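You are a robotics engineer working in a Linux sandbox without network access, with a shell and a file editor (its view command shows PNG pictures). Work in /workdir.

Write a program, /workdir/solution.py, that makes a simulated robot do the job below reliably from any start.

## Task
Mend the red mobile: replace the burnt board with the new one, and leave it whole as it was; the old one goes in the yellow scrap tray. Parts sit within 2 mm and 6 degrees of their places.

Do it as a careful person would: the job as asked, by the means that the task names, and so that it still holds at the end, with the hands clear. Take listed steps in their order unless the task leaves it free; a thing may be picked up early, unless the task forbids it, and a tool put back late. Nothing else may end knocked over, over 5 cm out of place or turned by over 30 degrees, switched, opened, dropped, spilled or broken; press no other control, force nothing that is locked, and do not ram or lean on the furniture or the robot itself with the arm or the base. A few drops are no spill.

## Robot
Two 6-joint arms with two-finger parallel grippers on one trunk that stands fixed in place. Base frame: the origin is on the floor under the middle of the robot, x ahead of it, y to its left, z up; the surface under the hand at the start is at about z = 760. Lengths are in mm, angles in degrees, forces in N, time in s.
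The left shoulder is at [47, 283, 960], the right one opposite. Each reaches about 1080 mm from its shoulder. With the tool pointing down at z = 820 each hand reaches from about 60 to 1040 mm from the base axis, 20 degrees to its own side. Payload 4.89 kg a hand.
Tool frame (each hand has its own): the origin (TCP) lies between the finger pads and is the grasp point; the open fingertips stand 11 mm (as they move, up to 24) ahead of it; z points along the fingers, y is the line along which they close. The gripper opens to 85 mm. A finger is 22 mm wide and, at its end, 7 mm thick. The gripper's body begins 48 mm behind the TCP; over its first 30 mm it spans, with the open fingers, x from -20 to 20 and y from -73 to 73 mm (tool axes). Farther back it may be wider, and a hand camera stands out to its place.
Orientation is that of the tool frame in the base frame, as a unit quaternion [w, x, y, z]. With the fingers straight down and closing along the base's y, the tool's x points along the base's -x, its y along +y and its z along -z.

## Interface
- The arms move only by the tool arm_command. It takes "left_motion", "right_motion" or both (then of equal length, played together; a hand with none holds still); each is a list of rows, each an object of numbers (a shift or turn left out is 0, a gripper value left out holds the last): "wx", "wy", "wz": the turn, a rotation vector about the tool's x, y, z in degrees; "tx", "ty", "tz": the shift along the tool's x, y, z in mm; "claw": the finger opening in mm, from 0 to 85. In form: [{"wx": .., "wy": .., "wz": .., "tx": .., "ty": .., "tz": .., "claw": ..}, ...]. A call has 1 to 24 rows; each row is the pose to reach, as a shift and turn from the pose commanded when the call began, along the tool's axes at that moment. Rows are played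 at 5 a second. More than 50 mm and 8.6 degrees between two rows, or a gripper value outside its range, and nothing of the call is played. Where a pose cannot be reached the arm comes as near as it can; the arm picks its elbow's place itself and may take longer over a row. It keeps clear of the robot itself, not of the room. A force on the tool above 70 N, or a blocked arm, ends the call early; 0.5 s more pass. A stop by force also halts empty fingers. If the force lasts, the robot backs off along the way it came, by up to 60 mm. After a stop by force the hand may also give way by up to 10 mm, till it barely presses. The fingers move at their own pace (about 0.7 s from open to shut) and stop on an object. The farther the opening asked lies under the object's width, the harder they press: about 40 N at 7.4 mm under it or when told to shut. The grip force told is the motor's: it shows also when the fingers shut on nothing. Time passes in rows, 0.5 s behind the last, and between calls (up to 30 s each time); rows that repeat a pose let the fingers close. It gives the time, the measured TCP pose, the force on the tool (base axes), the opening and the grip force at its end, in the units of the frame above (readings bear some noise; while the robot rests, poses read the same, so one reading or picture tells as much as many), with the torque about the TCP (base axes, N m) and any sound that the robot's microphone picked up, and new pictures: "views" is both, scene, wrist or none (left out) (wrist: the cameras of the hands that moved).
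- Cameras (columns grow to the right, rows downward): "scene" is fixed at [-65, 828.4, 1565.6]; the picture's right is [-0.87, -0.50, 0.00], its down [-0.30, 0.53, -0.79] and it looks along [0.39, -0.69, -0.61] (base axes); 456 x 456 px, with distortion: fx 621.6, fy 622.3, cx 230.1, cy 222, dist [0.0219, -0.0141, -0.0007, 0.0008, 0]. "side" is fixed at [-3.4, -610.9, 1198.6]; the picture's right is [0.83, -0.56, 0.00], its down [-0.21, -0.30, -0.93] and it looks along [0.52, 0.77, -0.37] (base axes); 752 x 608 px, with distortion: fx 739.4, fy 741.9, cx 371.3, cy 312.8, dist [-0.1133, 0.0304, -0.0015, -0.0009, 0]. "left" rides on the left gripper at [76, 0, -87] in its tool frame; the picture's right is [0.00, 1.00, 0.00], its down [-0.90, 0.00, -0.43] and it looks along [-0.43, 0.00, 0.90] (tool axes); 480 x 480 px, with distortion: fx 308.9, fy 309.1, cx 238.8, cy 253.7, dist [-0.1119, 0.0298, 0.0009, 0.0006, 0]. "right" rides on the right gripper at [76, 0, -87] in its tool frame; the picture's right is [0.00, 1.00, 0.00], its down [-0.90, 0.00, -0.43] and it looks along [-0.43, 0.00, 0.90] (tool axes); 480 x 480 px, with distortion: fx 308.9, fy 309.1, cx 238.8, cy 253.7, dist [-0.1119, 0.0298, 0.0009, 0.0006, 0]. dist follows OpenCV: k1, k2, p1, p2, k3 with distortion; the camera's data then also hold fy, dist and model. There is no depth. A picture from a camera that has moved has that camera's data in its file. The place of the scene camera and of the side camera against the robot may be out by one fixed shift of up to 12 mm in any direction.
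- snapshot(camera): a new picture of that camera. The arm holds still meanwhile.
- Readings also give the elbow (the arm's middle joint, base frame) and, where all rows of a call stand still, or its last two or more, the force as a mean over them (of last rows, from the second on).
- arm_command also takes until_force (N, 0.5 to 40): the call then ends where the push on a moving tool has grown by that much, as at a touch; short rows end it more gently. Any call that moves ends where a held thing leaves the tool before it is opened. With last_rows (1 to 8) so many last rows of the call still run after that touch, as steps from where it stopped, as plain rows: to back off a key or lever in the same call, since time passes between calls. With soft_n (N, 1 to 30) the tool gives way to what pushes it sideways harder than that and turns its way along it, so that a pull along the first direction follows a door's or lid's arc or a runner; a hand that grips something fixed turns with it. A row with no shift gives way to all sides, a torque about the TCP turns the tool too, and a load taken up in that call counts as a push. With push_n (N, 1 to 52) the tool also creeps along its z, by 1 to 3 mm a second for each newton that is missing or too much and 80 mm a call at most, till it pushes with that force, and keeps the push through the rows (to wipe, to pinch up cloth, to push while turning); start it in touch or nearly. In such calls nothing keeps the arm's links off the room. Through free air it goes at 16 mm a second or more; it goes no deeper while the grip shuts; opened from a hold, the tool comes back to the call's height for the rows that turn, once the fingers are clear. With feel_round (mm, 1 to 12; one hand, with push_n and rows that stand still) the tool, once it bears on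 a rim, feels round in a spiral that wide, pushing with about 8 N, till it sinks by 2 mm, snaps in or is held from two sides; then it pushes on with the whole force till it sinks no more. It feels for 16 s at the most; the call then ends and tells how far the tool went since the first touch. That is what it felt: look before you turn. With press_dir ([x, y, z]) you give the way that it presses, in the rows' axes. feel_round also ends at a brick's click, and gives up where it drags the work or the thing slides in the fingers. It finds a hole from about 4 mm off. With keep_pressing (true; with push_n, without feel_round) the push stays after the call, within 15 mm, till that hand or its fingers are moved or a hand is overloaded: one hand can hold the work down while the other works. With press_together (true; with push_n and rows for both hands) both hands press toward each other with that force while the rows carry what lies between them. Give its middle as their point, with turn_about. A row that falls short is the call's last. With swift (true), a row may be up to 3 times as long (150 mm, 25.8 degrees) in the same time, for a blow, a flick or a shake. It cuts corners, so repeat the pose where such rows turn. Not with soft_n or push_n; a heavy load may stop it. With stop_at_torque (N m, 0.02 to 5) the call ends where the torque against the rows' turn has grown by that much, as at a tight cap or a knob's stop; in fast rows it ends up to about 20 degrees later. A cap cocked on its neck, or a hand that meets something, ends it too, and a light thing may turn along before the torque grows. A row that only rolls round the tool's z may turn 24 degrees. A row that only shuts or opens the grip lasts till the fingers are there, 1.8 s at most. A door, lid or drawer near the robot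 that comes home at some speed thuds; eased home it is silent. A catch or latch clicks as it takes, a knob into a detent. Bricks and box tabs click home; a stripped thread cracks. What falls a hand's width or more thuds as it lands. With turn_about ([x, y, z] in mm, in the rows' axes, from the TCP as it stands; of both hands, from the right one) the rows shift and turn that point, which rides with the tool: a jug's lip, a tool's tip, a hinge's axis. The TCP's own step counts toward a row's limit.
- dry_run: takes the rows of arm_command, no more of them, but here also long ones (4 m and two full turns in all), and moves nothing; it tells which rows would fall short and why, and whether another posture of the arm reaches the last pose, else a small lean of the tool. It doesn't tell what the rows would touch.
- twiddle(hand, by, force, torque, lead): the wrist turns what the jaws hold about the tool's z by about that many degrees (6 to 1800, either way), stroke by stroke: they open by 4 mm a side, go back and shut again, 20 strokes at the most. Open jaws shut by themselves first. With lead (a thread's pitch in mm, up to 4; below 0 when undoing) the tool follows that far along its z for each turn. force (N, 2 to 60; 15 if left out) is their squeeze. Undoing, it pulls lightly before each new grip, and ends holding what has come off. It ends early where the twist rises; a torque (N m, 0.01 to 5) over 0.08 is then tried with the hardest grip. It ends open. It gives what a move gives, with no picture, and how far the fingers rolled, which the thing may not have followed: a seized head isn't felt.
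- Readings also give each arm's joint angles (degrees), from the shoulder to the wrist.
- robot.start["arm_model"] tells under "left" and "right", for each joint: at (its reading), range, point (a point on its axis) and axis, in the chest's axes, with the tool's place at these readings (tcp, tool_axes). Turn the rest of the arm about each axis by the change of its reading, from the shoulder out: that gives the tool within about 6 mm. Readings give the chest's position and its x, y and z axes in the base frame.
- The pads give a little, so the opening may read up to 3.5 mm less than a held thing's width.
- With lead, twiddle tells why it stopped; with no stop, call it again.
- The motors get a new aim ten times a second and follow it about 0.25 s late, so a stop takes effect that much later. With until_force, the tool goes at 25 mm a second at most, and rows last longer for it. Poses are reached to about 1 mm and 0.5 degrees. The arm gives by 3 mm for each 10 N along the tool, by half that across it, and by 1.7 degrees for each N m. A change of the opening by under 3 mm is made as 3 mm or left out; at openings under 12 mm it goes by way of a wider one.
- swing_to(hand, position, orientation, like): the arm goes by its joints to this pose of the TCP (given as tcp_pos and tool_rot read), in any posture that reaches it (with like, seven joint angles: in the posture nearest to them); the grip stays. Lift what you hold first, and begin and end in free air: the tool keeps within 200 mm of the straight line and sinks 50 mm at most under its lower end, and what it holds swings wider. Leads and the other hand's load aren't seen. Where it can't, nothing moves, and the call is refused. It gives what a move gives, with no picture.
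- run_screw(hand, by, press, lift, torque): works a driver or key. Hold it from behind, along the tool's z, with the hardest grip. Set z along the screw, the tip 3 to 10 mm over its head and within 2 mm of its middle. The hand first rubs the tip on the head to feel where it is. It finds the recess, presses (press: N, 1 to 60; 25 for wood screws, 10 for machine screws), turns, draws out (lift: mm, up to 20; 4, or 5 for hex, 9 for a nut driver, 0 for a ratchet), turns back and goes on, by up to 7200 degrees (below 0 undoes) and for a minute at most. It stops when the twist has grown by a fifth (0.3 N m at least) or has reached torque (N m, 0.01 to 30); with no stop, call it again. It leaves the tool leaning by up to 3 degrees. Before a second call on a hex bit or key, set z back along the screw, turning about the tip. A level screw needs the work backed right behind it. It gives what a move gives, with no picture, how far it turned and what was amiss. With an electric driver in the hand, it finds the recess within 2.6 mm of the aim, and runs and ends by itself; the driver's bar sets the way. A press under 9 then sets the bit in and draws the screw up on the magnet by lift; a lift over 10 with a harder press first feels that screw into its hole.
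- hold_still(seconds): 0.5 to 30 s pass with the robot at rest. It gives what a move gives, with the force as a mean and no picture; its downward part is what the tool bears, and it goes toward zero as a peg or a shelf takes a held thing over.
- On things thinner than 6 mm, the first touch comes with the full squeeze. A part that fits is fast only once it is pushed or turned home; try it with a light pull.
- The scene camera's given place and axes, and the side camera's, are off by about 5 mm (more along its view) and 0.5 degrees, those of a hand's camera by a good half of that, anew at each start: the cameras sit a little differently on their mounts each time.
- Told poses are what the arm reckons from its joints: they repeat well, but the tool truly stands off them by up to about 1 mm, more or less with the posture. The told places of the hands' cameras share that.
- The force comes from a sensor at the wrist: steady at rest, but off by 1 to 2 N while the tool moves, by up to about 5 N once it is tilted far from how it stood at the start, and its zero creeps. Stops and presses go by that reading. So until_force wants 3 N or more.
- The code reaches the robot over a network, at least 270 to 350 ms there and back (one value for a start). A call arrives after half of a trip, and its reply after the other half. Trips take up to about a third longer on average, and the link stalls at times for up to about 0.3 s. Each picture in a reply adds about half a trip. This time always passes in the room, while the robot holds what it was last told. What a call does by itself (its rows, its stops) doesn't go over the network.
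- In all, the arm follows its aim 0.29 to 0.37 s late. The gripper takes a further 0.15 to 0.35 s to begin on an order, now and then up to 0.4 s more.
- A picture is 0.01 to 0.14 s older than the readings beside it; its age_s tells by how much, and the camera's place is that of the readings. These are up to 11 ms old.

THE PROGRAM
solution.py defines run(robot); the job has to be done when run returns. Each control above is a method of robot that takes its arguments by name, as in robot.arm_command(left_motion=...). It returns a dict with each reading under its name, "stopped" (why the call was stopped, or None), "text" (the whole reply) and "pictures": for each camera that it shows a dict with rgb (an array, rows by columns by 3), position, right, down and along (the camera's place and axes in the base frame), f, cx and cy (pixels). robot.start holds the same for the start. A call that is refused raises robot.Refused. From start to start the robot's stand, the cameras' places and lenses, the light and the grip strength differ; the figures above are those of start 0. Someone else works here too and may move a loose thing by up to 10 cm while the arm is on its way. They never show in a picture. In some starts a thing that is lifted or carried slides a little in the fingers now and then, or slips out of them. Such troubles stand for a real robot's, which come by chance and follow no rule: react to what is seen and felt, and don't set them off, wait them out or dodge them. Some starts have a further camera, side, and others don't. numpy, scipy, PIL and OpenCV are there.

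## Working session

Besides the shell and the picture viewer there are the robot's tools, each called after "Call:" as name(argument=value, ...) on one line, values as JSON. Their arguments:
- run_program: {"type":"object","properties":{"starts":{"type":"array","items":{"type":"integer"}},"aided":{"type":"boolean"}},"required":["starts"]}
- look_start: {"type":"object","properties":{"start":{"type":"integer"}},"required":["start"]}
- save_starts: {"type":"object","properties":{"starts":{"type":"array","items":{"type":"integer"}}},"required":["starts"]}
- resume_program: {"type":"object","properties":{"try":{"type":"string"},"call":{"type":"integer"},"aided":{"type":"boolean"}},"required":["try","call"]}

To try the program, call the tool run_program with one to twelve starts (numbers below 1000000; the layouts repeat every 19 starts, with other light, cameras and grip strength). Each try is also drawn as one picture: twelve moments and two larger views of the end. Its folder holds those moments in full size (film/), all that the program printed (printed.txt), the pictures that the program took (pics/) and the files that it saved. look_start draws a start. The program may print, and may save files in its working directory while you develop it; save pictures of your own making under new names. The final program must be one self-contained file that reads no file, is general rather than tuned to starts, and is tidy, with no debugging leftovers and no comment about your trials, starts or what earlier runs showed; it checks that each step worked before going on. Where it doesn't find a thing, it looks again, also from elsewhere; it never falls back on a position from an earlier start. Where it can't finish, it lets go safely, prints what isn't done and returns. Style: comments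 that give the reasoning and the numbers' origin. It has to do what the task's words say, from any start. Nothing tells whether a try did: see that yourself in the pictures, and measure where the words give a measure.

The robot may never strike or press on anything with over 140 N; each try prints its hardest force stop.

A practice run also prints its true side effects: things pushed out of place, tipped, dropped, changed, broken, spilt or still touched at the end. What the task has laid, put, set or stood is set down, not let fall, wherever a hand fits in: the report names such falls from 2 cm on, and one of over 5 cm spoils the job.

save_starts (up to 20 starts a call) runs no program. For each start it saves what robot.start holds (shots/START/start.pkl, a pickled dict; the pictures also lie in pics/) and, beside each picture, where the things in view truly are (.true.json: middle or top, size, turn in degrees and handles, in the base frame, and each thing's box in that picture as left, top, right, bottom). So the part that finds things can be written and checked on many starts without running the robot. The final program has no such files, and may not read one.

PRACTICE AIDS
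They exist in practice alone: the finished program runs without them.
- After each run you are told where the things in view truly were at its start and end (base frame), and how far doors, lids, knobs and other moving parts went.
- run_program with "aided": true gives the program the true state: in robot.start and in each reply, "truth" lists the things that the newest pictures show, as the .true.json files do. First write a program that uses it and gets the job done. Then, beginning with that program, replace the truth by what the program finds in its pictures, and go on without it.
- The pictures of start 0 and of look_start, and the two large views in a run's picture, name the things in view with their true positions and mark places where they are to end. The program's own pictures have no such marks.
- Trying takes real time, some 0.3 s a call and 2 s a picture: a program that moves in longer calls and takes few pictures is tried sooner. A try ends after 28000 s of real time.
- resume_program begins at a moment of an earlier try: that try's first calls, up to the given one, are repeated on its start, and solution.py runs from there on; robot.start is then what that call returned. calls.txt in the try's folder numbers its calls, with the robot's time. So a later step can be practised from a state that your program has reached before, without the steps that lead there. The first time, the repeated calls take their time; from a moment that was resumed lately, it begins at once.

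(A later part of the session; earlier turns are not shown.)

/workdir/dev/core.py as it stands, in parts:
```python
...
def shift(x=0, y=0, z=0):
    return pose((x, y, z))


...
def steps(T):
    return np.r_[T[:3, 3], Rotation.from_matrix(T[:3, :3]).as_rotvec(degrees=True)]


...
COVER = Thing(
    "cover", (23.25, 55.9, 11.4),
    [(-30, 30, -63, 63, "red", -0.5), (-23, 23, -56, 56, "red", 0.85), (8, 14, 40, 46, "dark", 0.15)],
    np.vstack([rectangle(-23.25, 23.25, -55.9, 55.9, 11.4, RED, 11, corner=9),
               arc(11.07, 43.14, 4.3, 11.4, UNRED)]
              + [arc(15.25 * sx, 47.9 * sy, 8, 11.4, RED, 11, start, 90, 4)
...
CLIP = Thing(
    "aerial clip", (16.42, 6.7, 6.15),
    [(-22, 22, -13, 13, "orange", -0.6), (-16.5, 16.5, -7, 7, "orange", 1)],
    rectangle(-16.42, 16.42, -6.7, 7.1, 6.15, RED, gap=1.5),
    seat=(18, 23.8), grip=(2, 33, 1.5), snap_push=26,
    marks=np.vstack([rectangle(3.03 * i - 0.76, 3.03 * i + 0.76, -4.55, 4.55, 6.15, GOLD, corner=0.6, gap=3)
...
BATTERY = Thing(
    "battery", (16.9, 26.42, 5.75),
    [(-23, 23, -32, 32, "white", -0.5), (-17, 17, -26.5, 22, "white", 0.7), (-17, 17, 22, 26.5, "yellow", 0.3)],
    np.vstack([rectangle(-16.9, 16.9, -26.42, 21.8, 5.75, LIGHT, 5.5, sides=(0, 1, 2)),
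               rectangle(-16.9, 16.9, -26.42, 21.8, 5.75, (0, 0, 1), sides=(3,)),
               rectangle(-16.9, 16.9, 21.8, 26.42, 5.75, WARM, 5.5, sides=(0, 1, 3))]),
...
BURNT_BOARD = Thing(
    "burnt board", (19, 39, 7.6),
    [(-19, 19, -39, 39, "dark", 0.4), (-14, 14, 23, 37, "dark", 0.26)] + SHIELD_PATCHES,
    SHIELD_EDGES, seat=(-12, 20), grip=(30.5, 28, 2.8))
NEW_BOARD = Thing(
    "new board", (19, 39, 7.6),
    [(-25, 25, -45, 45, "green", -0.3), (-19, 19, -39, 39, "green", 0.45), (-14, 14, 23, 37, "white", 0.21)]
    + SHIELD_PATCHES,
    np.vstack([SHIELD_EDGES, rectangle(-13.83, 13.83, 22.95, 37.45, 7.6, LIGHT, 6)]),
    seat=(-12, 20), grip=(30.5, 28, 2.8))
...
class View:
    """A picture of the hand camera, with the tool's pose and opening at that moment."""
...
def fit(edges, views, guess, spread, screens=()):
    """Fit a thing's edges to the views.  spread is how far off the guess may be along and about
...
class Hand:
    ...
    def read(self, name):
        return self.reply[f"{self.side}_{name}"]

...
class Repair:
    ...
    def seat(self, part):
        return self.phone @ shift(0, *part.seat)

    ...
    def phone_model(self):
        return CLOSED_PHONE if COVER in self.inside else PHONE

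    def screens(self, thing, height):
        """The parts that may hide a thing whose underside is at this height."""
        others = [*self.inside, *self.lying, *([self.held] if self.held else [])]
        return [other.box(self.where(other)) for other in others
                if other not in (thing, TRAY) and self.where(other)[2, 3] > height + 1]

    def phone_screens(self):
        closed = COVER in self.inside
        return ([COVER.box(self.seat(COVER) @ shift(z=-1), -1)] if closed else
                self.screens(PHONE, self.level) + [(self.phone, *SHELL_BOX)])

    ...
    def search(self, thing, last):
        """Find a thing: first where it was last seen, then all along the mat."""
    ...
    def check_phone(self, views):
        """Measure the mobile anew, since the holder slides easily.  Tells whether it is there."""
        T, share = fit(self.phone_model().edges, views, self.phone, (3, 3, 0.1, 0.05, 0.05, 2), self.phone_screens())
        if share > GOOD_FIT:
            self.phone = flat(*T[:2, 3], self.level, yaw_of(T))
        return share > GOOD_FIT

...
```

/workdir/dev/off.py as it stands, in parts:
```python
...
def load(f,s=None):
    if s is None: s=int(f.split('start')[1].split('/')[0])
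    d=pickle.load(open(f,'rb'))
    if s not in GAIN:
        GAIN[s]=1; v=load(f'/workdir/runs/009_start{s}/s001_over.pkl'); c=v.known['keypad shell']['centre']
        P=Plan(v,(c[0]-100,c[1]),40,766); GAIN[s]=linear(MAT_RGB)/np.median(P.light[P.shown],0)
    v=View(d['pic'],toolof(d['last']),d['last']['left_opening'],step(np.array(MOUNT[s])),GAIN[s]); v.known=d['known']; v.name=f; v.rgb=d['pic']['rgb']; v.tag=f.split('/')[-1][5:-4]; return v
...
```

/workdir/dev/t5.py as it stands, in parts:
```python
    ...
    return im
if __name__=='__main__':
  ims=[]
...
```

```bash
cd /workdir; cat dev/p3.py
```

```text
# ---------------------------------------------------------------------------------- the job

TABLE_Z, MAT_THICKNESS, TRAY_FLOOR = 760, 6, 4
# Parts are carried with their underside this high over the mat: 6 mm over all that the open
# mobile holds, and low enough that a part which slips out takes no harm.
CARRY = 37
CLEAR = 64              # TCP over the mat at which the fingertips pass over everything on it
FINGER_GAP = 5          # between each open finger and the part
LOOK = 160              # from the camera to what it measures: 2 pixels a millimetre
SURVEY = 170            # TCP over the mat when searching: the picture spans the mat's depth
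GOOD_FIT = 0.6          # the right thing has 0.8 or more of its edge points on edges, others 0.4
ROOM = {COVER: (-100, -65), CLIP: (-90, 25), BATTERY: (-90, 85)}    # beside the holder, in its frame
TRIES = 5


def mat_area(plan):
    """The mat with all that lies on it.  The leaflet behind it shows pictures of the parts."""
    bare = cv2.erode(plan.colours["mat"].astype(np.uint8), np.ones((3, 3)))
    count, labels, stats, _ = cv2.connectedComponentsWithStats(bare)
    area = np.zeros(bare.shape, np.uint8)
    if count > 1:
        largest = labels == 1 + stats[1:, cv2.CC_STAT_AREA].argmax()
        cv2.fillConvexPoly(area, cv2.convexHull(cv2.findNonZero(largest.astype(np.uint8))), 1)
    return area > 0


def corners(part, T):
    x, y, _ = part.size
    return apply(T, [(x, y, 0), (-x, y, 0), (-x, -y, 0), (x, -y, 0)])


def grip_pose(part):
    """The tool's pose in the frame of a part that it holds."""
    y, width, tips = part.grip
    return shift(0, y, tips + finger_reach(width)) @ OVER


class Repair:
    def __init__(self, robot):
        self.robot, self.hand = robot, Hand(robot, "left")
        self.mount, self.gain = np.eye(4), np.ones(3)       # corrections of the camera
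        self.level = TABLE_Z + MAT_THICKNESS                # the mat's top, as the arm reckons
        self.phone = None
        self.inside = [BURNT_BOARD, BATTERY, CLIP, COVER]   # in their seats, from the bottom up
        self.lying = {}                                     # where the other things were last seen
        self.held = self.in_hand = self.taken_from = None
        self.shut_height = None

    # ---- what is known

    def seat(self, part):
        return self.phone @ shift(0, *part.seat)

    def where(self, thing):
        if thing is self.held:
            return self.hand.tool @ self.in_hand
        return self.seat(thing) if thing in self.inside else self.lying.get(thing)

    def phone_model(self):
        return CLOSED_PHONE if COVER in self.inside else PHONE

    def screens(self, thing, height):
        """The parts that may hide a thing whose underside is at this height."""
        others = [*self.inside, *self.lying, *([self.held] if self.held else [])]
        return [other.box(self.where(other)) for other in others
                if other not in (thing, TRAY) and self.where(other)[2, 3] > height + 1]

    def phone_screens(self):
        closed = COVER in self.inside
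        return ([COVER.box(self.seat(COVER) @ shift(z=-1), -1)] if closed else
                self.screens(PHONE, self.level) + [(self.phone, *SHELL_BOX)])

    # ---- looking

    def look(self):
        picture = self.robot.snapshot(camera="left")["pictures"]["left"]
        return View(picture, self.hand.tool, self.hand.read("opening"), self.mount, self.gain)

    def look_from(self, tool):
        self.hand.travel(tool, self.level + CLEAR, opening=85)
        return self.look()

    def look_twice(self, T, top):
        """Two views 60 mm apart, for depth.  The wrist keeps its posture between them, so that
        the arm's own error is the same in both."""
        middle = flat(*T[:2, 3], max(T[2, 3] + top, self.level + 8), yaw_of(T))
        sides = sorted((shift(x=-30), shift(x=30)), key=lambda s: norm((middle @ s - self.hand.aim)[:2, 3]))
        return [self.look_from(viewpoint(middle @ side, LOOK)) for side in sides]

    def survey(self, x, y):
        """A wide view with the point x, y in its middle."""
        return self.look_from(flat(x, y, self.level + SURVEY, yaw_of(self.phone)) @ shift(y=30) @ OVER)

    def spot(self, view, thing, usual_yaw, rests):
        """The best match for a thing in a view as (score, pose), lying at one of these heights."""
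        matches = []
        for rest in rests:
            z = self.level + rest + 0.7 * thing.size[2]
            eye, along = view.camera[:3, 3], view.camera[:3, 2]
            plan = Plan(view, eye + along * (z - eye[2]) / along[2], 0.9 * (eye[2] - z), z)
            score, x, y, yaw = plan.match(thing, mat_area(plan), usual_yaw)
            matches.append((score, flat(x, y, self.level + rest, yaw)))
        return max(matches, key=lambda match: match[0])

    def search(self, thing, last):
        """Find a thing: first where it was last seen, then all along the mat."""
        lookouts = [self.phone @ shift(-50, y) for y in (0, 130, -130, 250, -250)]
        lookouts.sort(key=lambda T: norm((T - last)[:2, 3]))
        # A part may have fallen onto the holder or the mobile.
        rests = (0, 12, 24) if thing.grip else (0,)
        best = (0, None)
        for lookout in [last] + lookouts:
            best = max(best, self.spot(self.survey(*lookout[:2, 3]), thing, yaw_of(last), rests),
                       key=lambda match: match[0])
            if best[0] > 0.62:
                break
        # Things that are only like it, or the wrong thing, score under 0.47.
        if best[0] < 0.47:
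            raise Trouble(f"the {thing.name} isn't to be seen")
        return best[1]

    def check_phone(self, views):
        """Measure the mobile anew, since the holder slides easily.  Tells whether it is there."""
        T, share = fit(self.phone_model().edges, views, self.phone, (3, 3, 0.1, 0.05, 0.05, 2), self.phone_screens())
        if share > GOOD_FIT:
            self.phone = flat(*T[:2, 3], self.level, yaw_of(T))
        return share > GOOD_FIT

    def view_phone(self, y):
        """Two views of the mobile about the point y of its axis, wherever it has got to."""
        for _ in range(3):
            views = self.look_twice(self.phone @ shift(0, y, 20), 6)
            if self.check_phone(views):
                return views
            self.phone = self.search(self.phone_model(), self.phone)
        raise Trouble("the mobile can't be measured")

    def measure(self, part, views, guess):
        """The pose of a part near the guess, or None.  A part that lies level within what the
        views can tell is taken to lie level, and on the mat if it is as near to that."""
        T, share = fit(part.edges, views, guess, (2.5, 2.5, 3, 4, 4, 3), self.screens(part, guess[2, 3]))
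        if share < GOOD_FIT:
            return None
        heights = corners(part, T)[:, 2]
        if np.ptp(heights) > 2:
            return T
        z = self.level if abs(heights.mean() - self.level) < 1.5 else heights.mean()
        return fit(part.edges, views, flat(*T[:2, 3], z, yaw_of(T)), (1, 1, 0.05, 0.05, 0.05, 1),
                   self.screens(part, z))[0]

    def is_seated(self, part, T):
        """The pockets leave half a millimetre of play, and their rims are 1.5 mm high or more."""
        if T is None:
            return False
        miss = corners(part, T) - corners(part, self.seat(part))
        return norm(miss[:, :2].mean(0)) < 1.6 and norm(miss[:, :2], axis=1).max() < 2.5 and miss[:, 2].max() < 1.3

    def locate(self, part):
        """Measure where a part lies now, and search for it if it has gone from there."""
        if part in self.inside:
            views = self.view_phone(part.seat[0])
            T = self.measure(part, views, self.seat(part))
            if self.is_seated(part, T):
                return self.seat(part)
            self.inside.remove(part)
            self.lying[part] = self.seat(part)
        for _ in range(3):
            guess = self.lying[part]
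            T = self.measure(part, self.look_twice(guess, part.size[2]), guess)
            self.lying[part] = self.search(part, guess) if T is None else T
            if T is not None:
                return T
        raise Trouble(f"the {part.name} can't be measured")

    def free_place(self, part):
        """A bare piece of mat for a part and the fingers beside it, near the holder."""
        wish = self.phone @ shift(*ROOM[part])
        plan = Plan(self.survey(*wish[:2, 3]), wish[:2, 3], 200, self.level)
        # The spare rails have the mat's colour, but they throw shadows.
        brightness = plan.light.sum(-1)
        bare = plan.colours["mat"] & (brightness > 0.6 * cv2.morphologyEx(brightness, cv2.MORPH_CLOSE, np.ones((9, 9))))
        local = apply(inv(wish), plan.points[~bare])[:, :2]
        for x, y in sorted(((x, y) for x in range(-60, 61, 10) for y in range(-120, 121, 10)), key=norm):
            if not (abs(local - (x, y)) < (part.size[0] + 22, part.size[1] + 12)).all(1).any():
                return wish @ shift(x, y)
        raise Trouble(f"there is no room for the {part.name}")

    # ---- getting ready

    def find_phone(self):
        """Find the mobile, and balance the camera's colours on the mat that it lies on."""
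        for x, y in ((400, 20), (400, 250), (400, -200), (300, 20), (500, 20)):
            # From 1085 mm the fingers pass over the leaflet's top edge.
            self.hand.travel(shift(x, y, TABLE_Z + 240) @ OVER, 1085 if self.hand.aim[0, 3] > 520 else 0, opening=85)
            view = self.look()
            # The mat is one of the commonest colours in the picture: try them in turn.
            raw = view.light / np.float32(self.gain)
            cv2.setRNGSeed(0)
            _, labels, centres = cv2.kmeans(np.log(raw[::4, ::4].reshape(-1, 3) + 1), 6, None,
                                            (cv2.TERM_CRITERIA_MAX_ITER, 20, 0), 2, cv2.KMEANS_PP_CENTERS)
            for common in np.argsort(-np.bincount(labels.ravel()))[:4]:
                view.light = raw * linear(MAT_RGB) / np.exp(centres[common])
                score, T = self.spot(view, CLOSED_PHONE, 0, (0,))
                if score > 0.62:
                    self.phone = T
                    beside = apply(T, [(x, y, 0) for x in range(-120, -59, 5) for y in range(-150, 151, 5)])
                    view.light = raw
                    self.gain = linear(MAT_RGB) / np.median(view.sample(view.project(beside)), 0)
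                    return
        raise Trouble("the red mobile isn't to be seen")

    def calibrate(self):
        """The camera sits a few millimetres off its told place.  Views of the mobile from all
        round show by how much, and a touch on its cover gives the height."""
        self.find_phone()
        top = self.seat(COVER) @ shift(z=COVER.size[2])
        seen = []
        for x, yaw, lean in ((0, 100, 0), (0, 50, 0), (-30, 0, 0), (30, 0, 0), (0, 0, 20)):
            view = self.look_from(viewpoint(top @ shift(x=x) @ turn(z=yaw), LOOK, lean))
            T, share = fit(CLOSED_PHONE.edges, [view], self.phone, (5, 5, 5, 0.5, 0.5, 2), self.phone_screens())
            if share < GOOD_FIT:
                raise Trouble("the mobile has moved")
            seen.append(Edges(view, CLOSED_PHONE.edges, T, [COVER.box(T @ shift(0, *COVER.seat) @ shift(z=-1), -1)], 1.5))

        def solve(level, doubt):
            def residuals(v):
                misses = [(e.travel(flat(*v[:4]), e.view.told @ step(v[4:])) - e.offset)[e.found] for e in seen]
                return np.concatenate(misses + [v[4:] / (3, 3, 3, 0.2, 0.2, 0.2), [(v[2] - level) / doubt]])
            result = least_squares(residuals, np.r_[self.phone[:3, 3], yaw_of(self.phone), np.zeros(6)])
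            if np.median(abs(result.fun)) > 0.8:
                raise Trouble("the mobile has moved")
            self.phone, self.level, self.mount = flat(*result.x[:4]), result.x[2], step(result.x[4:])

        solve(self.level, 10)
        self.shut_height = self.probe(COVER)
        level = self.shut_height - COVER.seat[1] - COVER.size[2]
        if abs(level - self.level) > 3:
            raise Trouble("the cover isn't felt where it is seen")
        solve(level, 0.01)

    def probe(self, part):
        """Set the shut fingertips on a seated part; gives the height of its top."""
        top = self.seat(part) @ shift(z=part.size[2] + finger_reach(0)) @ OVER
        self.hand.travel(shift(z=7) @ top, self.level + CLEAR, opening=0)
        if not self.hand.feel(shift(z=-4) @ top):
            raise Trouble(f"the {part.name} isn't felt where it is seen")
        return self.hand.tool[2, 3] - finger_reach(0)

    def get_ready(self):
        # The right arm isn't needed: it waits beside its own shoulder, out of the left's way.
        idle = Hand(self.robot, "right")
        idle.travel(pose((340, -540, 1100), idle.aim[:3, :3]), 1100, pace=40)
        self.calibrate()

    def gather(self):
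        """See that the new board and the tray are at hand before the mobile is opened."""
        self.lying[NEW_BOARD] = self.search(NEW_BOARD, self.phone @ shift(-20, 150))
        self.lying[TRAY] = self.search(TRAY, self.phone @ shift(-20, -150))

    # ---- handling

    def pick(self, part):
        T = self.locate(part)
        width, hand = part.grip[1], self.hand
        grip = T @ grip_pose(part)
        hand.travel(grip @ shift(z=-part.size[2] - 3), self.level + CLEAR, opening=width + 2 * FINGER_GAP)
        hand.feel(grip, pace=1.5)
        if (inv(grip) @ hand.tool)[2, 3] < -1.2:
            raise Trouble(f"the fingers don't get down beside the {part.name}")
        # A last look, as someone may have moved it meanwhile.
        now, share = fit(part.edges, [self.look()], T, (1.5, 1.5, 0.1, 0.1, 0.1, 1.5), self.screens(part, T[2, 3]))
        if share < GOOD_FIT - 0.1 or norm((now - T)[:3, 3]) > 2.5:
            raise Trouble(f"the {part.name} has moved")
        # 8 mm under the width gives the full squeeze; the pads give by up to 3.5 mm.
        if not -3.5 < hand.grip(width - 8) - width < 2.5:
            raise Trouble(f"the {part.name} isn't gripped")
        self.held, self.in_hand, self.taken_from = part, inv(hand.tool) @ now, T
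        self.lying.pop(part, None)
        if part in self.inside:
            self.inside.remove(part)
        # Slowly until it is out of its pocket or snap fit.
        hand.move(shift(z=8) @ hand.aim, pace=1.5)
        self.check_grip()

    def check_grip(self):
        if self.hand.read("opening") < self.held.grip[1] - 4:
            raise Trouble(f"the {self.held.name} has slipped out")

    def carry(self, T):
        """Bring the held part to the pose T, keeping low."""
        tool = T @ inv(self.in_hand)
        self.hand.travel(tool, self.level + CARRY + (tool - T)[2, 3], pace=15)
        self.check_grip()

    def check_hold(self, view):
        """Measure how the part lies in the fingers: it may have slid or tipped.  The flat pads
        keep it centred and square, and only the clip is small enough to roll between them."""
        part = self.held
        edges, roll = (part.edges, 0.3) if part.marks is None else (part.marks, 3)
        T, share = fit(edges, [view], self.where(part), (0.6, 2, 2, 4, roll, 1))
        if share < GOOD_FIT - 0.1:
            raise Trouble(f"the {part.name} lies askew in the fingers")
        self.in_hand = inv(view.tool) @ T

    def release(self):
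        part, hand = self.held, self.hand
        self.lying[part], self.held = self.where(part), None
        hand.grip(part.grip[1] + 2 * FINGER_GAP)
        hand.move(shift(z=15) @ hand.aim, pace=5)

    def set_down(self, T):
        """Lower the held part onto what is under T and let go of it there."""
        self.carry(shift(z=9) @ T)
        if not self.hand.feel(shift(z=-8) @ T @ inv(self.in_hand)):
            raise Trouble(f"nothing bears the {self.held.name}")
        self.check_grip()
        self.release()

    def recover(self):
        """After trouble: put a held part back where it came from, and lift the hand clear."""
        part, hand = self.held, self.hand
        if part:
            try:
                self.check_grip()
                self.set_down(self.taken_from)
            except Trouble:
                self.lying[part], self.held = self.where(part), None
        hand.grip(min(85, hand.read("opening") + 2 * FINGER_GAP))
        hand.move(shift(z=max(0, self.level + CLEAR - hand.aim[2, 3])) @ hand.aim, pace=10)

    # ---- the steps

    def lay_aside(self, part):
        place = self.free_place(part)
        self.pick(part)
        self.set_down(place)

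    def scrap(self, part):
        tray = self.lying[TRAY] = self.search(TRAY, self.lying[TRAY])
        place = flat(*tray[:2, 3], self.level + TRAY_FLOOR, yaw_of(self.phone))
        self.pick(part)
        self.carry(shift(z=CARRY - TRAY_FLOOR) @ place)
        view = self.look()
        round_it = apply(place, [(x, y, 0) for x in (-36, -28, 28, 36) for y in range(-50, 51, 5)]
                         + [(x, y, 0) for x in range(-20, 21, 5) for y in (-52, 52)])
        round_it = round_it[view.shows(round_it, [part.box(self.where(part), 4)])]
        if colour_maps(view.sample(view.project(round_it)))["yellow"].mean() < 0.85:
            raise Trouble("the scrap tray has moved")
        self.set_down(place)
        self.check_scrapped(part)

    def check_scrapped(self, part):
        T = self.locate(part)
        tray = self.lying[TRAY] = self.search(TRAY, self.lying[TRAY])
        local = apply(inv(tray), corners(part, T))
        if (abs(local) > np.subtract(TRAY.size, (0, 0, 6))).any():
            raise Trouble(f"the {part.name} isn't in the scrap tray")

    def put_in(self, part):
        hand = self.hand
        self.view_phone(part.seat[0])
        self.pick(part)
        # Part and mobile are measured in one picture, so the camera's own errors cancel.
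        for height in (CARRY - part.seat[1], 7):
            self.carry(shift(z=height) @ self.seat(part))
            view = self.look()
            self.check_hold(view)
            if not self.check_phone([view]):
                raise Trouble("the mobile has moved")
        hand.sounds.clear()
        home = self.seat(part) @ inv(self.in_hand)
        hand.move(shift(z=6) @ home, pace=5)
        if not hand.feel(shift(z=-5) @ home):
            raise Trouble(f"the {part.name} meets nothing")
        hand.wiggle()
        if part.snap_push:
            # The pads hold a push about as large as their squeeze.
            self.snap(min(part.snap_push, 0.9 * hand.read("gripper_force")))
        else:
            hand.press(1.5, rows=3)
        self.check_grip()
        self.release()
        if part.snap_push and not self.snapped():
            self.probe(part)
            self.snap(part.snap_push)
        views = self.view_phone(part.seat[0])
        T = self.measure(part, views, self.seat(part))
        if not self.is_seated(part, T) or (part.snap_push and not self.snapped()):
            raise Trouble(f"the {part.name} isn't home")
        del self.lying[part]
        self.inside.append(part)

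    def snapped(self):
        return bool(self.hand.sounds) and "snap" in self.hand.sounds[-1]

    def snap(self, limit):
        """Press ever harder until it is heard to snap home, then ease off."""
        for force in np.linspace(limit / 3, limit, 4):
            if not self.snapped():
                self.hand.press(force)
        self.hand.press(1.5)

    def attempt(self, action, *things):
        for _ in range(TRIES):
            try:
                action(*things)
                return True
            except Trouble as trouble:
                print(f"Starting this step over: {trouble}.")
                self.recover()
        return False


def run(robot):
    repair = Repair(robot)
    plan = [("find the mobile", repair.get_ready), ("find the new board and the tray", repair.gather)]
    plan += [(f"take off the {part.name}", repair.lay_aside, part) for part in (COVER, CLIP, BATTERY)]
    plan += [("scrap the burnt board", repair.scrap, BURNT_BOARD)]
    plan += [(f"put in the {part.name}", repair.put_in, part) for part in (NEW_BOARD, BATTERY, CLIP, COVER)]
    while plan and repair.attempt(*plan[0][1:]):
        plan.pop(0)
    repair.hand.move(shift(z=max(0, repair.level + SURVEY - repair.hand.aim[2, 3])) @ repair.hand.aim)
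    print("Not done: " + ", ".join(title for title, *_ in plan) + "." if plan else "The mobile is mended.")
```

```bash
cd /workdir; cat dev/off.py; ls runs | tail -20; grep -h "seat miss" runs/024_start10[0-3]/trace.txt; sed -n 1,75p runs/024_start102/trace.txt | cut -c1-170
```

```text
import sys,pickle,glob,time; sys.path.insert(0,'/workdir/dev')
from p1 import *
np.set_printoptions(suppress=True,precision=2,linewidth=170)
MOUNT={2:(-3.15,-1.56,0.44,-0.04,-0.05,-0.03),3:(0,0.08,2.27,-0.17,0.26,-0.22),6:(1.13,2.34,5.36,-0.09,0.09,0.33),12:(-0.03,-1.58,3.65,0.32,-0.1,-0.21)}
TN={COVER:'battery cover',CLIP:'aerial clip',BATTERY:'small battery',BURNT_BOARD:'burnt board',NEW_BOARD:'new board',TRAY:'scrap tray'}
def toolof(L):
    w,x,y,z=L['left_tool_rot']; return pose(L['left_tcp_pos'],Rotation.from_quat([x,y,z,w]).as_matrix())
GAIN={}
def load(f,s=None):
    if s is None: s=int(f.split('start')[1].split('/')[0])
    d=pickle.load(open(f,'rb'))
    if s not in GAIN:
        GAIN[s]=1; v=load(f'/workdir/runs/009_start{s}/s001_over.pkl'); c=v.known['keypad shell']['centre']
        P=Plan(v,(c[0]-100,c[1]),40,766); GAIN[s]=linear(MAT_RGB)/np.median(P.light[P.shown],0)
    v=View(d['pic'],toolof(d['last']),d['last']['left_opening'],step(np.array(MOUNT[s])),GAIN[s]); v.known=d['known']; v.name=f; v.rgb=d['pic']['rgb']; v.tag=f.split('/')[-1][5:-4]; return v
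def truth(v,th):
    if th in (PHONE,CLOSED_PHONE):
        t=v.known['keypad shell']; return flat(*t['centre'][:2],766,t['yaw']+90)
    t=v.known[TN[th]]; return flat(*t['centre'][:2],t['foot_top_z'][0],t['yaw']+90)
COL=dict(mat=(138,130,110),blue=(200,60,20),red=(30,30,220),orange=(0,128,255),yellow=(0,230,230),white=(255,255,255),green=(0,180,0),dark=(40,40,40))
def paint(P):
    im=np.zeros((*P.shown.shape,3),np.uint8); im[:]=(90,0,90)
    for k,m in P.colours.items(): im[m]=COL[k]
    return im[::-1]
017_start12
018_start12
019_start12
020_start12
021_start12
022_start12
023_start12
023_start3
024_start100
024_start101
024_start102
024_start103
024_start104
024_start105
024_start106
024_start107
024_start108
024_start109
024_start110
024_start6
 29  57.6           seat miss cover [ 0.08 -0.05  0.32  0.05  0.01  0.09]
 48  94.3           seat miss aerial clip [ 0.04 -0.1   0.34 -0.01  0.    0.1 ]
 67 131.2           seat miss battery [-0.06  0.16  0.89  0.02 -0.   -0.04]
 86 169.9           seat miss burnt board [-0.11  0.1   0.64 -0.01 -0.    0.1 ]
139 268.5       seat miss new board [-0.33  0.01 -0.2  -0.01 -0.    0.04]
170 322.4       seat miss battery [ 0.02  0.13  0.08 -0.    0.    0.06]
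203 382.4       seat miss aerial clip [ 0.04 -0.06  0.59 -0.    0.    0.45]
237 444.7       seat miss cover [0.06 0.11 0.61 0.07 0.01 0.01]
 30  54.0           seat miss cover [-0.    0.01  0.48  0.04  0.    0.05]
 49  87.3           seat miss aerial clip [-0.05 -0.1   0.58 -0.01  0.   -0.06]
 68 119.8           seat miss battery [-0.06  0.2   0.9   0.02  0.    0.02]
 87 154.3           seat miss burnt board [-0.04  0.35  1.06  0.01 -0.    0.04]
139 241.3       seat miss new board [-0.06 -0.37 -0.09  0.   -0.   -0.19]
170 290.7       seat miss battery [-0.03 -0.02  0.4   0.01  0.   -0.11]
223 373.6       seat miss aerial clip [-0.02 -0.28  0.17  0.    0.   -0.13]
265 447.8       seat miss cover [-0.    0.05  0.33  0.02  0.    0.13]
 29  54.0           seat miss cover [ 0.03 -0.03  0.18  0.05  0.    0.04]
 48  87.4           seat miss aerial clip [-0.07  0.25  1.26 -0.    0.    0.03]
 67 120.6           seat miss battery [ 0.11  0.12  0.33  0.01  0.   -0.04]
 86 155.1           seat miss burnt board [ 0.08  0.1   0.52 -0.01 -0.   -0.02]
139 244.2       seat miss new board [-0.02  0.02  0.3  -0.    0.   -0.07]
170 293.3       seat miss battery [-0.22 -0.14  0.5   0.01  0.   -0.19]
203 347.6       seat miss aerial clip [-0.02  0.14  0.98 -0.    0.    0.28]
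236 402.0       seat miss cover [ 0.    0.04  0.44  0.06 -0.   -0.05]
 28  54.0           seat miss cover [ 0.03  0.    0.33  0.02 -0.    0.04]
 47  88.0           seat miss aerial clip [ 0.02  0.02  0.53 -0.01  0.    0.1 ]
 66 123.1           seat miss battery [-0.04  0.07  0.5   0.02 -0.    0.02]
 85 159.2           seat miss burnt board [-0.11  0.37  1.21 -0.   -0.    0.1 ]
138 252.4       seat miss new board [-0.18  0.36  0.97  0.01 -0.    0.36]
169 303.4       seat miss battery [-0.06  0.62  0.31 -0.    0.    0.08]
202 358.9       seat miss aerial clip [ 0.01  0.14  1.   -0.    0.    0.33]
236 418.1       seat miss cover [ 0.04  0.01  0.79  0.   -0.01  0.06]
  0   0.0        TRUTH new board [465.0, 115.0, 777.0] 0.0 0 [773.0, 780.0]
  0   0.0        TRUTH keypad shell [455.0, -60.0, 787.0] 0.0 0 [782.0, 791.0]
  0   0.0        TRUTH battery cover [455.0, -60.0, 792.0] 0.0 0 [786.0, 798.0]
  0   0.0        TRUTH scrap tray [445.0, -265.0, 775.0] 0.0 0 [766.0, 784.0]
  1   2.8  > calibrate ()
  5  11.4    < spot (v1 mobile 0 (0)) = (0.82 [458.1 -61.0 766.0 y-0.0 t0.0])
  7  17.9       fit n334 (v2) q 0.91 [-0.44  3.78 -4.39  0.1   0.09  0.11] -> [457.6 -57.2 761.6 y0.1 t0.1]
  9  21.2       fit n334 (v3) q 1.00 [ 0.51  0.67 -4.14  0.4   0.16  0.2 ] -> [458.6 -60.3 761.9 y0.2 t0.4]
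 11  24.4       fit n334 (v4) q 1.00 [-1.07 -2.02 -4.01  0.49  0.01  0.11] -> [457.0 -63.0 762.0 y0.1 t0.5]
 13  26.7       fit n334 (v5) q 0.95 [-1.   -2.32 -4.35  0.41 -0.3  -0.02] -> [457.1 -63.3 761.7 y-0.0 t0.5]
 15  29.1       fit n334 (v6) q 0.94 [-1.31 -3.62 -3.17  0.16 -0.14  0.07] -> [456.7 -64.6 762.8 y0.1 t0.2]
 15  29.1    > probe (cover)
 18  36.3            . {'until_force': 3.0} [454.9, -60.4, 821.3] F [0.1, 0.0, 1.5] op 0.0 g 30.1 stopped in row 11 (left hand): the force on the tool changed by as muc 
 18  36.3    < probe  = 797.10
 18  36.3  mount [-1.32 -2.03 -4.88 -0.21 -0.28  0.14] level 765.50 phone [454.7 -60.0 765.5 y-0.2 t0.0] gain [0.74 0.72 0.75]
 18  36.3  > search (new board [435.1 90.1 765.5 y-0.2 t0.0])
 21  40.4    < spot (v7 new board -0.15 (0 12 24)) = (0.80 [464.8 113.3 765.5 y-0.2 t0.0])
 21  40.4  < search  = [464.8 113.3 765.5 y-0.2 t0.0]
 21  40.4  > search (scrap tray [434.3 -209.9 765.5 y-0.2 t0.0])
 23  46.6    < spot (v8 scrap tray -0.15 (0)) = (0.90 [444.6 -266.9 765.5 y-0.2 t0.0])
 23  46.6  < search  = [444.6 -266.9 765.5 y-0.2 t0.0]
 23  46.6  > lay_aside (cover)
 23  46.6    > free_place (cover)
 25  49.5    < free_place  = [344.5 -124.7 765.5 y-0.2 t0.0]
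 25  49.5    > pick (cover)
 25  49.5      > locate (cover)
 25  49.5        > view_phone (0)
 29  54.0             fit n334 (v10 v11) q 0.98 [-0.09  0.16  0.09  0.08  0.01  0.01] -> [454.6 -59.8 765.6 y-0.1 t0.1]
 29  54.0        < view_phone  = (v10 v11)
 29  54.0           fit n130 (v10 v11) q 0.96 [ 0.02 -0.06  0.18  0.17  1.01  0.07] -> [454.6 -59.9 785.9 y-0.1 t1.0]
 29  54.0           fit n130 (v10 v11) q 0.96 [ 0.01  0.03 -0.01  0.05  0.   -0.03] -> [454.7 -59.8 785.9 y-0.1 t0.0]
 29  54.0        < measure (cover (v10 v11) [454.6 -59.8 785.7 y-0.1 t0.0]) = [454.7 -59.8 785.9 y-0.1 t0.0]
 29  54.0           seat miss cover [ 0.03 -0.03  0.18  0.05  0.    0.04]
 29  54.0        < is_seated (cover [454.7 -59.8 785.9 y-0.1 t0.0]) = True
 29  54.0      < locate  = [454.6 -59.8 785.7 y-0.1 t0.0]
 32  60.7            . {'until_force': 3.0} [454.4, -59.8, 809.8] F [0.1, -0.2, 0.9] op 57.2 g 0.0  
 33  60.7         fit n130 (v12) q 0.89 [ 0.11 -0.38  0.09  0.02 -0.01  0.04] -> [454.7 -60.2 785.8 y-0.1 t0.0]
 34  63.3            . {} [454.1, -59.8, 809.9] F [-0.1, 0.3, 0.7] op 46.8 g 38.8  pop
 35  65.7    > set_down ([344.5 -124.7 765.5 y-0.2 t0.0])
 39  75.3            . {'until_force': 3.0} [343.8, -124.1, 789.7] F [0.1, -0.1, 1.1] op 46.8 g 38.8 stopped in row 15 (left hand): the force on the tool changed by as mu
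 40  76.9            . {} [343.8, -124.1, 789.7] F [-0.2, 0.0, 0.7] op 56.7 g 0.0  
 41  78.8  > lay_aside (aerial clip)
 41  78.8    > free_place (aerial clip)
 44  82.8            TRUTH small battery [455.0, -80.0, 791.0] 0.0 0 [788.0, 794.0]
 44  82.8            TRUTH aerial clip [455.0, -42.0, 793.0] 0.0 0 [790.0, 796.0]
 44  82.8            TRUTH battery cover [345.0, -125.0, 772.0] 0.0 0 [766.0, 777.0]
 44  82.8            TRUTH burnt board [455.0, -72.0, 790.0] 0.0 0 [786.0, 794.0]
 44  82.8    < free_place  = [364.7 -34.6 765.5 y-0.1 t0.0]
 44  82.8    > pick (aerial clip)
 44  82.8      > locate (aerial clip)
 44  82.8        > view_phone (18)
 48  87.4             fit n236 (v14 v15) q 0.88 [-0.07 -0.23  0.24  0.07  0.01 -0.03] -> [454.5 -60.0 765.7 y-0.2 t0.1]
 48  87.4        < view_phone  = (v14 v15)
 48  87.4           fit n58 (v14 v15) q 1.00 [-0.1   0.22  1.26 -0.17  0.36 -0.11] -> [454.5 -41.8 790.6 y-0.3 t0.4]
 48  87.4           fit n58 (v14 v15) q 1.00 [ 0.03  0.02  0.   -0.    0.    0.14] -> [454.5 -41.8 790.6 y-0.1 t0.0]
 48  87.4        < measure (aerial clip (v14 v15) [454.6 -42.0 789.3 y-0.2 t0.0]) = [454.5 -41.8 790.6 y-0.1 t0.0]
 48  87.4           seat miss aerial clip [-0.07  0.25  1.26 -0.    0.    0.03]
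 48  87.4        < is_seated (aerial clip [454.5 -41.8 790.6 y-0.1 t0.0]) = True
 48  87.4      < locate  = [454.6 -42.0 789.3 y-0.2 t0.0]
 51  94.1            . {'until_force': 3.0} [454.6, -40.3, 813.6] F [0.1, -0.3, 1.1] op 43.2 g 0.1  
 52  94.1         fit n58 (v16) q 0.97 [ 0.02 -0.14  0.02 -0.04  0.    0.09] -> [454.6 -42.2 789.3 y-0.1 t0.0]
 53  97.0            . {} [454.5, -40.3, 813.6] F [0.4, -0.3, 0.9] op 32.8 g 38.8  pop
 54  99.3    > set_down ([364.7 -34.6 765.5 y-0.1 t0.0])
 58 108.4            . {'until_force': 3.0} [364.7, -33.2, 790.0] F [-0.2, 0.0, 1.1] op 32.8 g 38.7 stopped in row 14 (left hand): the force on the tool changed by as muc
 59 110.0            . {} [364.7, -33.2, 790.0] F [-0.1, 0.2, 0.7] op 43.2 g 0.0  
 60 111.7  > lay_aside (battery)
 60 111.7    > free_place (battery)
 63 115.5            TRUTH aerial clip [366.0, -35.0, 769.0] 0.0 0 [766.0, 772.0]
 63 115.5    < free_place  = [364.8 25.2 765.5 y-0.2 t0.0]
 63 115.5    > pick (battery)
 63 115.5      > locate (battery)
 63 115.5        > view_phone (-20)
 67 120.6             fit n236 (v18 v19) q 0.99 [ 0.21  0.19 -0.02  0.03 -0.02 -0.  ] -> [454.8 -59.8 765.5 y-0.2 t0.0]
 67 120.6        < view_phone  = (v18 v19)
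 67 120.6           fit n79 (v18 v19) q 1.00 [ 0.12  0.16  0.34  0.28  0.75 -0.24] -> [454.8 -79.7 787.9 y-0.4 t0.8]
```

```bash
cd /workdir/dev; cat > t7.py <<'EOF'
import sys,pickle,glob,re
sys.path.insert(0,'/workdir/dev')
from core import *
np.set_printoptions(suppress=True,precision=2,linewidth=170)
PARTS={p.name:p for p in (COVER,CLIP,BATTERY,BURNT_BOARD,NEW_BOARD)}
def ld(d,n):
    s=pickle.load(open('%s/v%03d.pkl'%(d,n),'rb')); v=View(s['pic'],s['tool'],s['opening'],s['mount'],s['gain']); v.s=s; return v
def one(d):
    out=[]
    L=open(d+'/trace.txt').read().splitlines()
    for i,l in enumerate(L):
        if 'seat miss' in l:
            m=re.search(r'measure \((.*) \(v(\d+) v(\d+)\)',L[i-1]); p=PARTS[m.group(1)]
            vs=[ld(d,int(m.group(k))) for k in (2,3)]
            r=Repair.__new__(Repair); r.phone=vs[0].s['phone']; r.level=vs[0].s['level']; r.held=None; r.lying={}
            order=[BURNT_BOARD if p is BURNT_BOARD else NEW_BOARD,BATTERY,CLIP,COVER]
            r.inside=order[:order.index(p)+1]
            r.check_phone(vs)
            Tp,q=fit(r.phone_model().edges,vs,r.phone,(1,1,2,0.05,0.05,1),r.phone_screens())
            Tq,q2=fit(r.phone_model().edges,vs,r.phone,(1,1,2,1,1,1),r.phone_screens())
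            T,q3=fit(p.edges,vs,r.seat(p),(2.5,2.5,3,4,4,3),r.screens(p,r.seat(p)[2,3]))
            a=steps(inv(r.seat(p))@T); b=steps(inv(Tp@shift(0,*p.seat))@T); c=steps(inv(Tq@shift(0,*p.seat))@T)
            out.append((p.name,len(out)>=4,a[2],b[2],c[2],a[3],a[4],c[3],c[4]))
    return out
if __name__=='__main__':
    from multiprocessing import Pool
    R=sum(Pool(8).map(one,sorted(glob.glob('/workdir/runs/024_start*'))),[])
    for n in PARTS:
        A=np.array([r[2:] for r in R if r[0]==n]); print('%-12s'%n,len(A),'mean',A.mean(0),'sd',A.std(0),'max',A.max(0)[:3],'min',A.min(0)[:3])
EOF
nproc; time python3 t7.py
```

```text
2
cover        24 mean [ 0.34  0.13  0.1   0.15  0.21 -0.01  0.18] sd [0.2  0.08 0.07 0.16 0.54 0.06 0.48] max [0.79 0.34 0.32] min [ 0.01 -0.02 -0.01]
aerial clip  24 mean [ 0.54  0.39  0.36 -0.73  0.6  -0.79  0.6 ] sd [0.32 0.17 0.13 0.63 0.41 0.62 0.42] max [1.26 0.77 0.62] min [-0.21  0.01  0.05]
battery      24 mean [0.42 0.43 0.45 0.21 0.33 0.13 0.43] sd [0.24 0.13 0.14 0.18 0.4  0.16 0.44] max [0.91 0.68 0.71] min [0.02 0.15 0.18]
burnt board  12 mean [ 0.6   0.5   0.5  -0.03 -0.36 -0.17 -0.31] sd [0.43 0.28 0.28 0.31 0.3  0.31 0.34] max [1.21 0.9  0.91] min [-0.18  0.01  0.01]
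new board    12 mean [ 0.47  0.38  0.38 -0.01 -0.09 -0.12 -0.01] sd [0.39 0.25 0.25 0.13 0.16 0.12 0.18] max [1.16 0.68 0.69] min [-0.21 -0.14 -0.14]
real	0m34.019s
user	1m6.111s
sys	0m0.624s
```

```bash
cd /workdir; grep -l "left the tool" runs/*/*.txt | head -30; ls runs/024_start101; grep -h "TRUTH" runs/024_start101/trace.txt | tail -12; grep -h "TRUTH" runs/023_start12/trace.txt | tail -12; tail -5 runs/024_start101/calls.txt | cut -c1-200
```

```text
runs/009_start6/printed.txt
calls.txt
film
film.png
pics
printed.txt
solution.py
trace.txt
v001.pkl
v002.pkl
v003.pkl
v004.pkl
v005.pkl
v006.pkl
v007.pkl
v008.pkl
v009.pkl
v010.pkl
v011.pkl
v012.pkl
v013.pkl
v014.pkl
v015.pkl
v016.pkl
v017.pkl
v018.pkl
v019.pkl
v020.pkl
v021.pkl
v022.pkl
v023.pkl
v024.pkl
v025.pkl
v026.pkl
v027.pkl
v028.pkl
v029.pkl
v030.pkl
v031.pkl
v032.pkl
v033.pkl
v034.pkl
v035.pkl
v036.pkl
v037.pkl
v038.pkl
v039.pkl
v040.pkl
v041.pkl
v042.pkl
v043.pkl
v044.pkl
v045.pkl
v046.pkl
v047.pkl
v048.pkl
v049.pkl
v050.pkl
v051.pkl
v052.pkl
v053.pkl
v054.pkl
v055.pkl
v056.pkl
v057.pkl
v058.pkl
v059.pkl
v060.pkl
v061.pkl
v062.pkl
v063.pkl
v064.pkl
v065.pkl
v066.pkl
v067.pkl
v068.pkl
v069.pkl
v070.pkl
v071.pkl
v072.pkl
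128 220.8          TRUTH new board [504.0, -71.0, 798.0] 0.0 0 [794.0, 802.0]
137 239.3            TRUTH new board [505.0, -72.0, 790.0] 0.0 0 [786.0, 794.0]
156 266.7          TRUTH small battery [505.0, -79.0, 806.0] 0.0 0 [803.0, 809.0]
159 269.9          TRUTH small battery [505.0, -80.0, 798.0] 0.0 0 [795.0, 801.0]
168 288.7            TRUTH small battery [505.0, -80.0, 791.0] 0.0 0 [788.0, 794.0]
182 305.9            TRUTH aerial clip [389.0, 18.0, 769.0] -20.0 0 [766.0, 772.0]
207 343.2          TRUTH aerial clip [506.0, -42.0, 809.0] -1.0 4 [804.0, 813.0]
210 346.5          TRUTH aerial clip [504.0, -41.0, 800.0] 0.0 1 [797.0, 804.0]
221 371.4            TRUTH aerial clip [505.0, -42.0, 793.0] 0.0 0 [790.0, 796.0]
240 398.1          TRUTH battery cover [505.0, -59.0, 809.0] 0.0 0 [803.0, 814.0]
243 401.5          TRUTH battery cover [505.0, -59.0, 799.0] 0.0 0 [793.0, 804.0]
263 445.5            TRUTH battery cover [505.0, -60.0, 792.0] 0.0 0 [786.0, 798.0]
127 238.5          TRUTH new board [405.0, -21.0, 797.0] 0.0 1 [793.0, 802.0]
136 257.8            TRUTH new board [405.0, -22.0, 790.0] 0.0 0 [786.0, 794.0]
155 286.8          TRUTH small battery [405.0, -30.0, 806.0] -1.0 0 [803.0, 809.0]
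158 290.3          TRUTH small battery [405.0, -30.0, 798.0] 0.0 0 [795.0, 801.0]
167 310.0            TRUTH small battery [405.0, -30.0, 791.0] 0.0 0 [788.0, 794.0]
175 319.2              TRUTH aerial clip [302.0, 95.0, 769.0] 23.0 0 [766.0, 772.0]
192 348.7          TRUTH aerial clip [406.0, 9.0, 808.0] 0.0 4 [803.0, 812.0]
195 352.2          TRUTH aerial clip [405.0, 8.0, 800.0] 0.0 1 [797.0, 803.0]
214 396.6            TRUTH aerial clip [405.0, 8.0, 793.0] 1.0 0 [790.0, 796.0]
233 426.1          TRUTH battery cover [405.0, -10.0, 809.0] 0.0 0 [803.0, 815.0]
236 429.7          TRUTH battery cover [404.0, -9.0, 798.0] 0.0 1 [792.0, 805.0]
249 460.0            TRUTH battery cover [405.0, -10.0, 792.0] 0.0 0 [786.0, 798.0]
262 445.5 s arm_command
263 445.9 s snapshot
264 447.8 s arm_command
265 448.1 s snapshot
266 450.1 s arm_command
```

```bash
cd /workdir; for d in runs/024_start* runs/023*; do echo $d $(grep -h -E "fit n(36|48|54|58|79|82|130|[0-9]+) \(v[0-9]+\) " $d/trace.txt | grep -v "n334\|n236" | sed -E 's/.*q [0-9.]+ \[([^]]*)\].*/\1/' | awk '{m=($2>0?$2:-$2); if(($3>0?$3:-$3)>m)m=($3>0?$3:-$3); r=($4>0?$4:-$4); printf "%.1f/%.0f ", m, r}'); done
```

```text
runs/024_start100 0.1/0 0.4/0 0.2/0 0.8/0 0.0/0 1.0/1 0.2/0 0.3/0 0.6/0 0.3/0 0.1/0 1.9/0 0.3/0 0.2/0 0.6/0 0.2/0
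runs/024_start101 0.2/0 0.6/0 0.3/0 0.5/0 0.1/0 0.9/0 0.1/0 0.1/0 0.2/0 0.3/0 -0.0/0 0.1/0 2.2/1 0.4/0 0.2/0 0.7/0 0.6/0
runs/024_start102 0.4/0 0.1/0 0.1/0 0.8/0 0.1/-0 1.2/1 0.3/0 0.2/0 0.4/0 0.4/0 0.3/0 1.9/0 0.4/0 0.1/0 0.9/0 0.4/0
runs/024_start103 0.1/0 0.2/0 0.3/0 0.7/0 0.0/0 1.7/2 0.1/0 0.1/0 0.3/0 0.1/0 0.4/0 0.8/0 0.2/0 0.0/0 0.8/0 0.3/0
runs/024_start104 0.1/-0 0.0/0 0.1/0 0.3/0 0.5/0 1.2/1 0.5/0 0.1/0 0.5/0 0.5/0 0.2/0 0.7/1 0.0/0 0.2/0 0.8/1 0.4/0
runs/024_start105 0.1/0 0.3/0 0.1/0 0.3/0 0.1/0 1.7/1 0.2/0 0.2/0 0.5/0 0.2/0 0.1/0 1.7/1 0.6/0 0.3/0 0.7/0 0.3/-0
runs/024_start106 0.2/0 0.2/0 0.1/0 0.3/0 0.5/0 0.8/1 0.5/0 0.0/0 0.3/1 0.3/0 0.2/0 1.1/1 0.2/0 0.3/0 0.2/0 0.4/0
runs/024_start107 0.2/0 0.3/0 0.0/0 0.7/0 0.2/0 0.7/1 0.5/0 0.1/0 0.4/0 0.1/0 0.1/0 1.2/1 0.2/0 0.0/0 0.6/0 0.2/0
runs/024_start108 0.2/0 0.3/0 0.3/0 0.6/0 0.1/0 1.7/1 0.2/0 0.3/0 0.2/0 0.2/0 0.1/0 1.1/2 0.4/0 0.1/0 0.3/0 0.5/0
runs/024_start109 0.0/0 0.3/0 0.1/0 0.6/0 0.1/0 1.3/1 0.3/0 0.1/0 0.2/1 0.4/0 0.1/0 1.5/2 0.3/0 0.2/0 0.4/0 0.2/0
runs/024_start110 0.3/0 0.2/0 0.1/0 0.4/0 0.3/0 0.9/1 0.4/0 0.1/0 0.2/0 0.5/0 0.1/0 0.5/0 0.0/0 0.1/0 0.8/0 0.2/0
runs/024_start6 0.4/0 0.2/0 0.1/0 0.4/0 0.5/0 0.3/1 0.2/0 0.0/0 0.2/0 0.5/0 0.1/0 1.4/0 0.5/0 0.1/0 1.1/1 0.3/0
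runs/023_start12 0.2/0 0.5/0 0.1/0 0.0/0 0.5/0 0.3/1 0.9/0 0.1/0 0.3/0 0.1/0 0.0/0 2.2/1 0.3/0 0.1/0 0.7/0 0.3/0
runs/023_start3 0.4/0 0.0/0 0.2/0 0.3/0 0.2/-0 1.1/1 0.3/0 0.1/0 0.3/1 0.6/0 0.2/0 1.5/1 0.2/0 0.2/0 1.0/0 0.2/0
```

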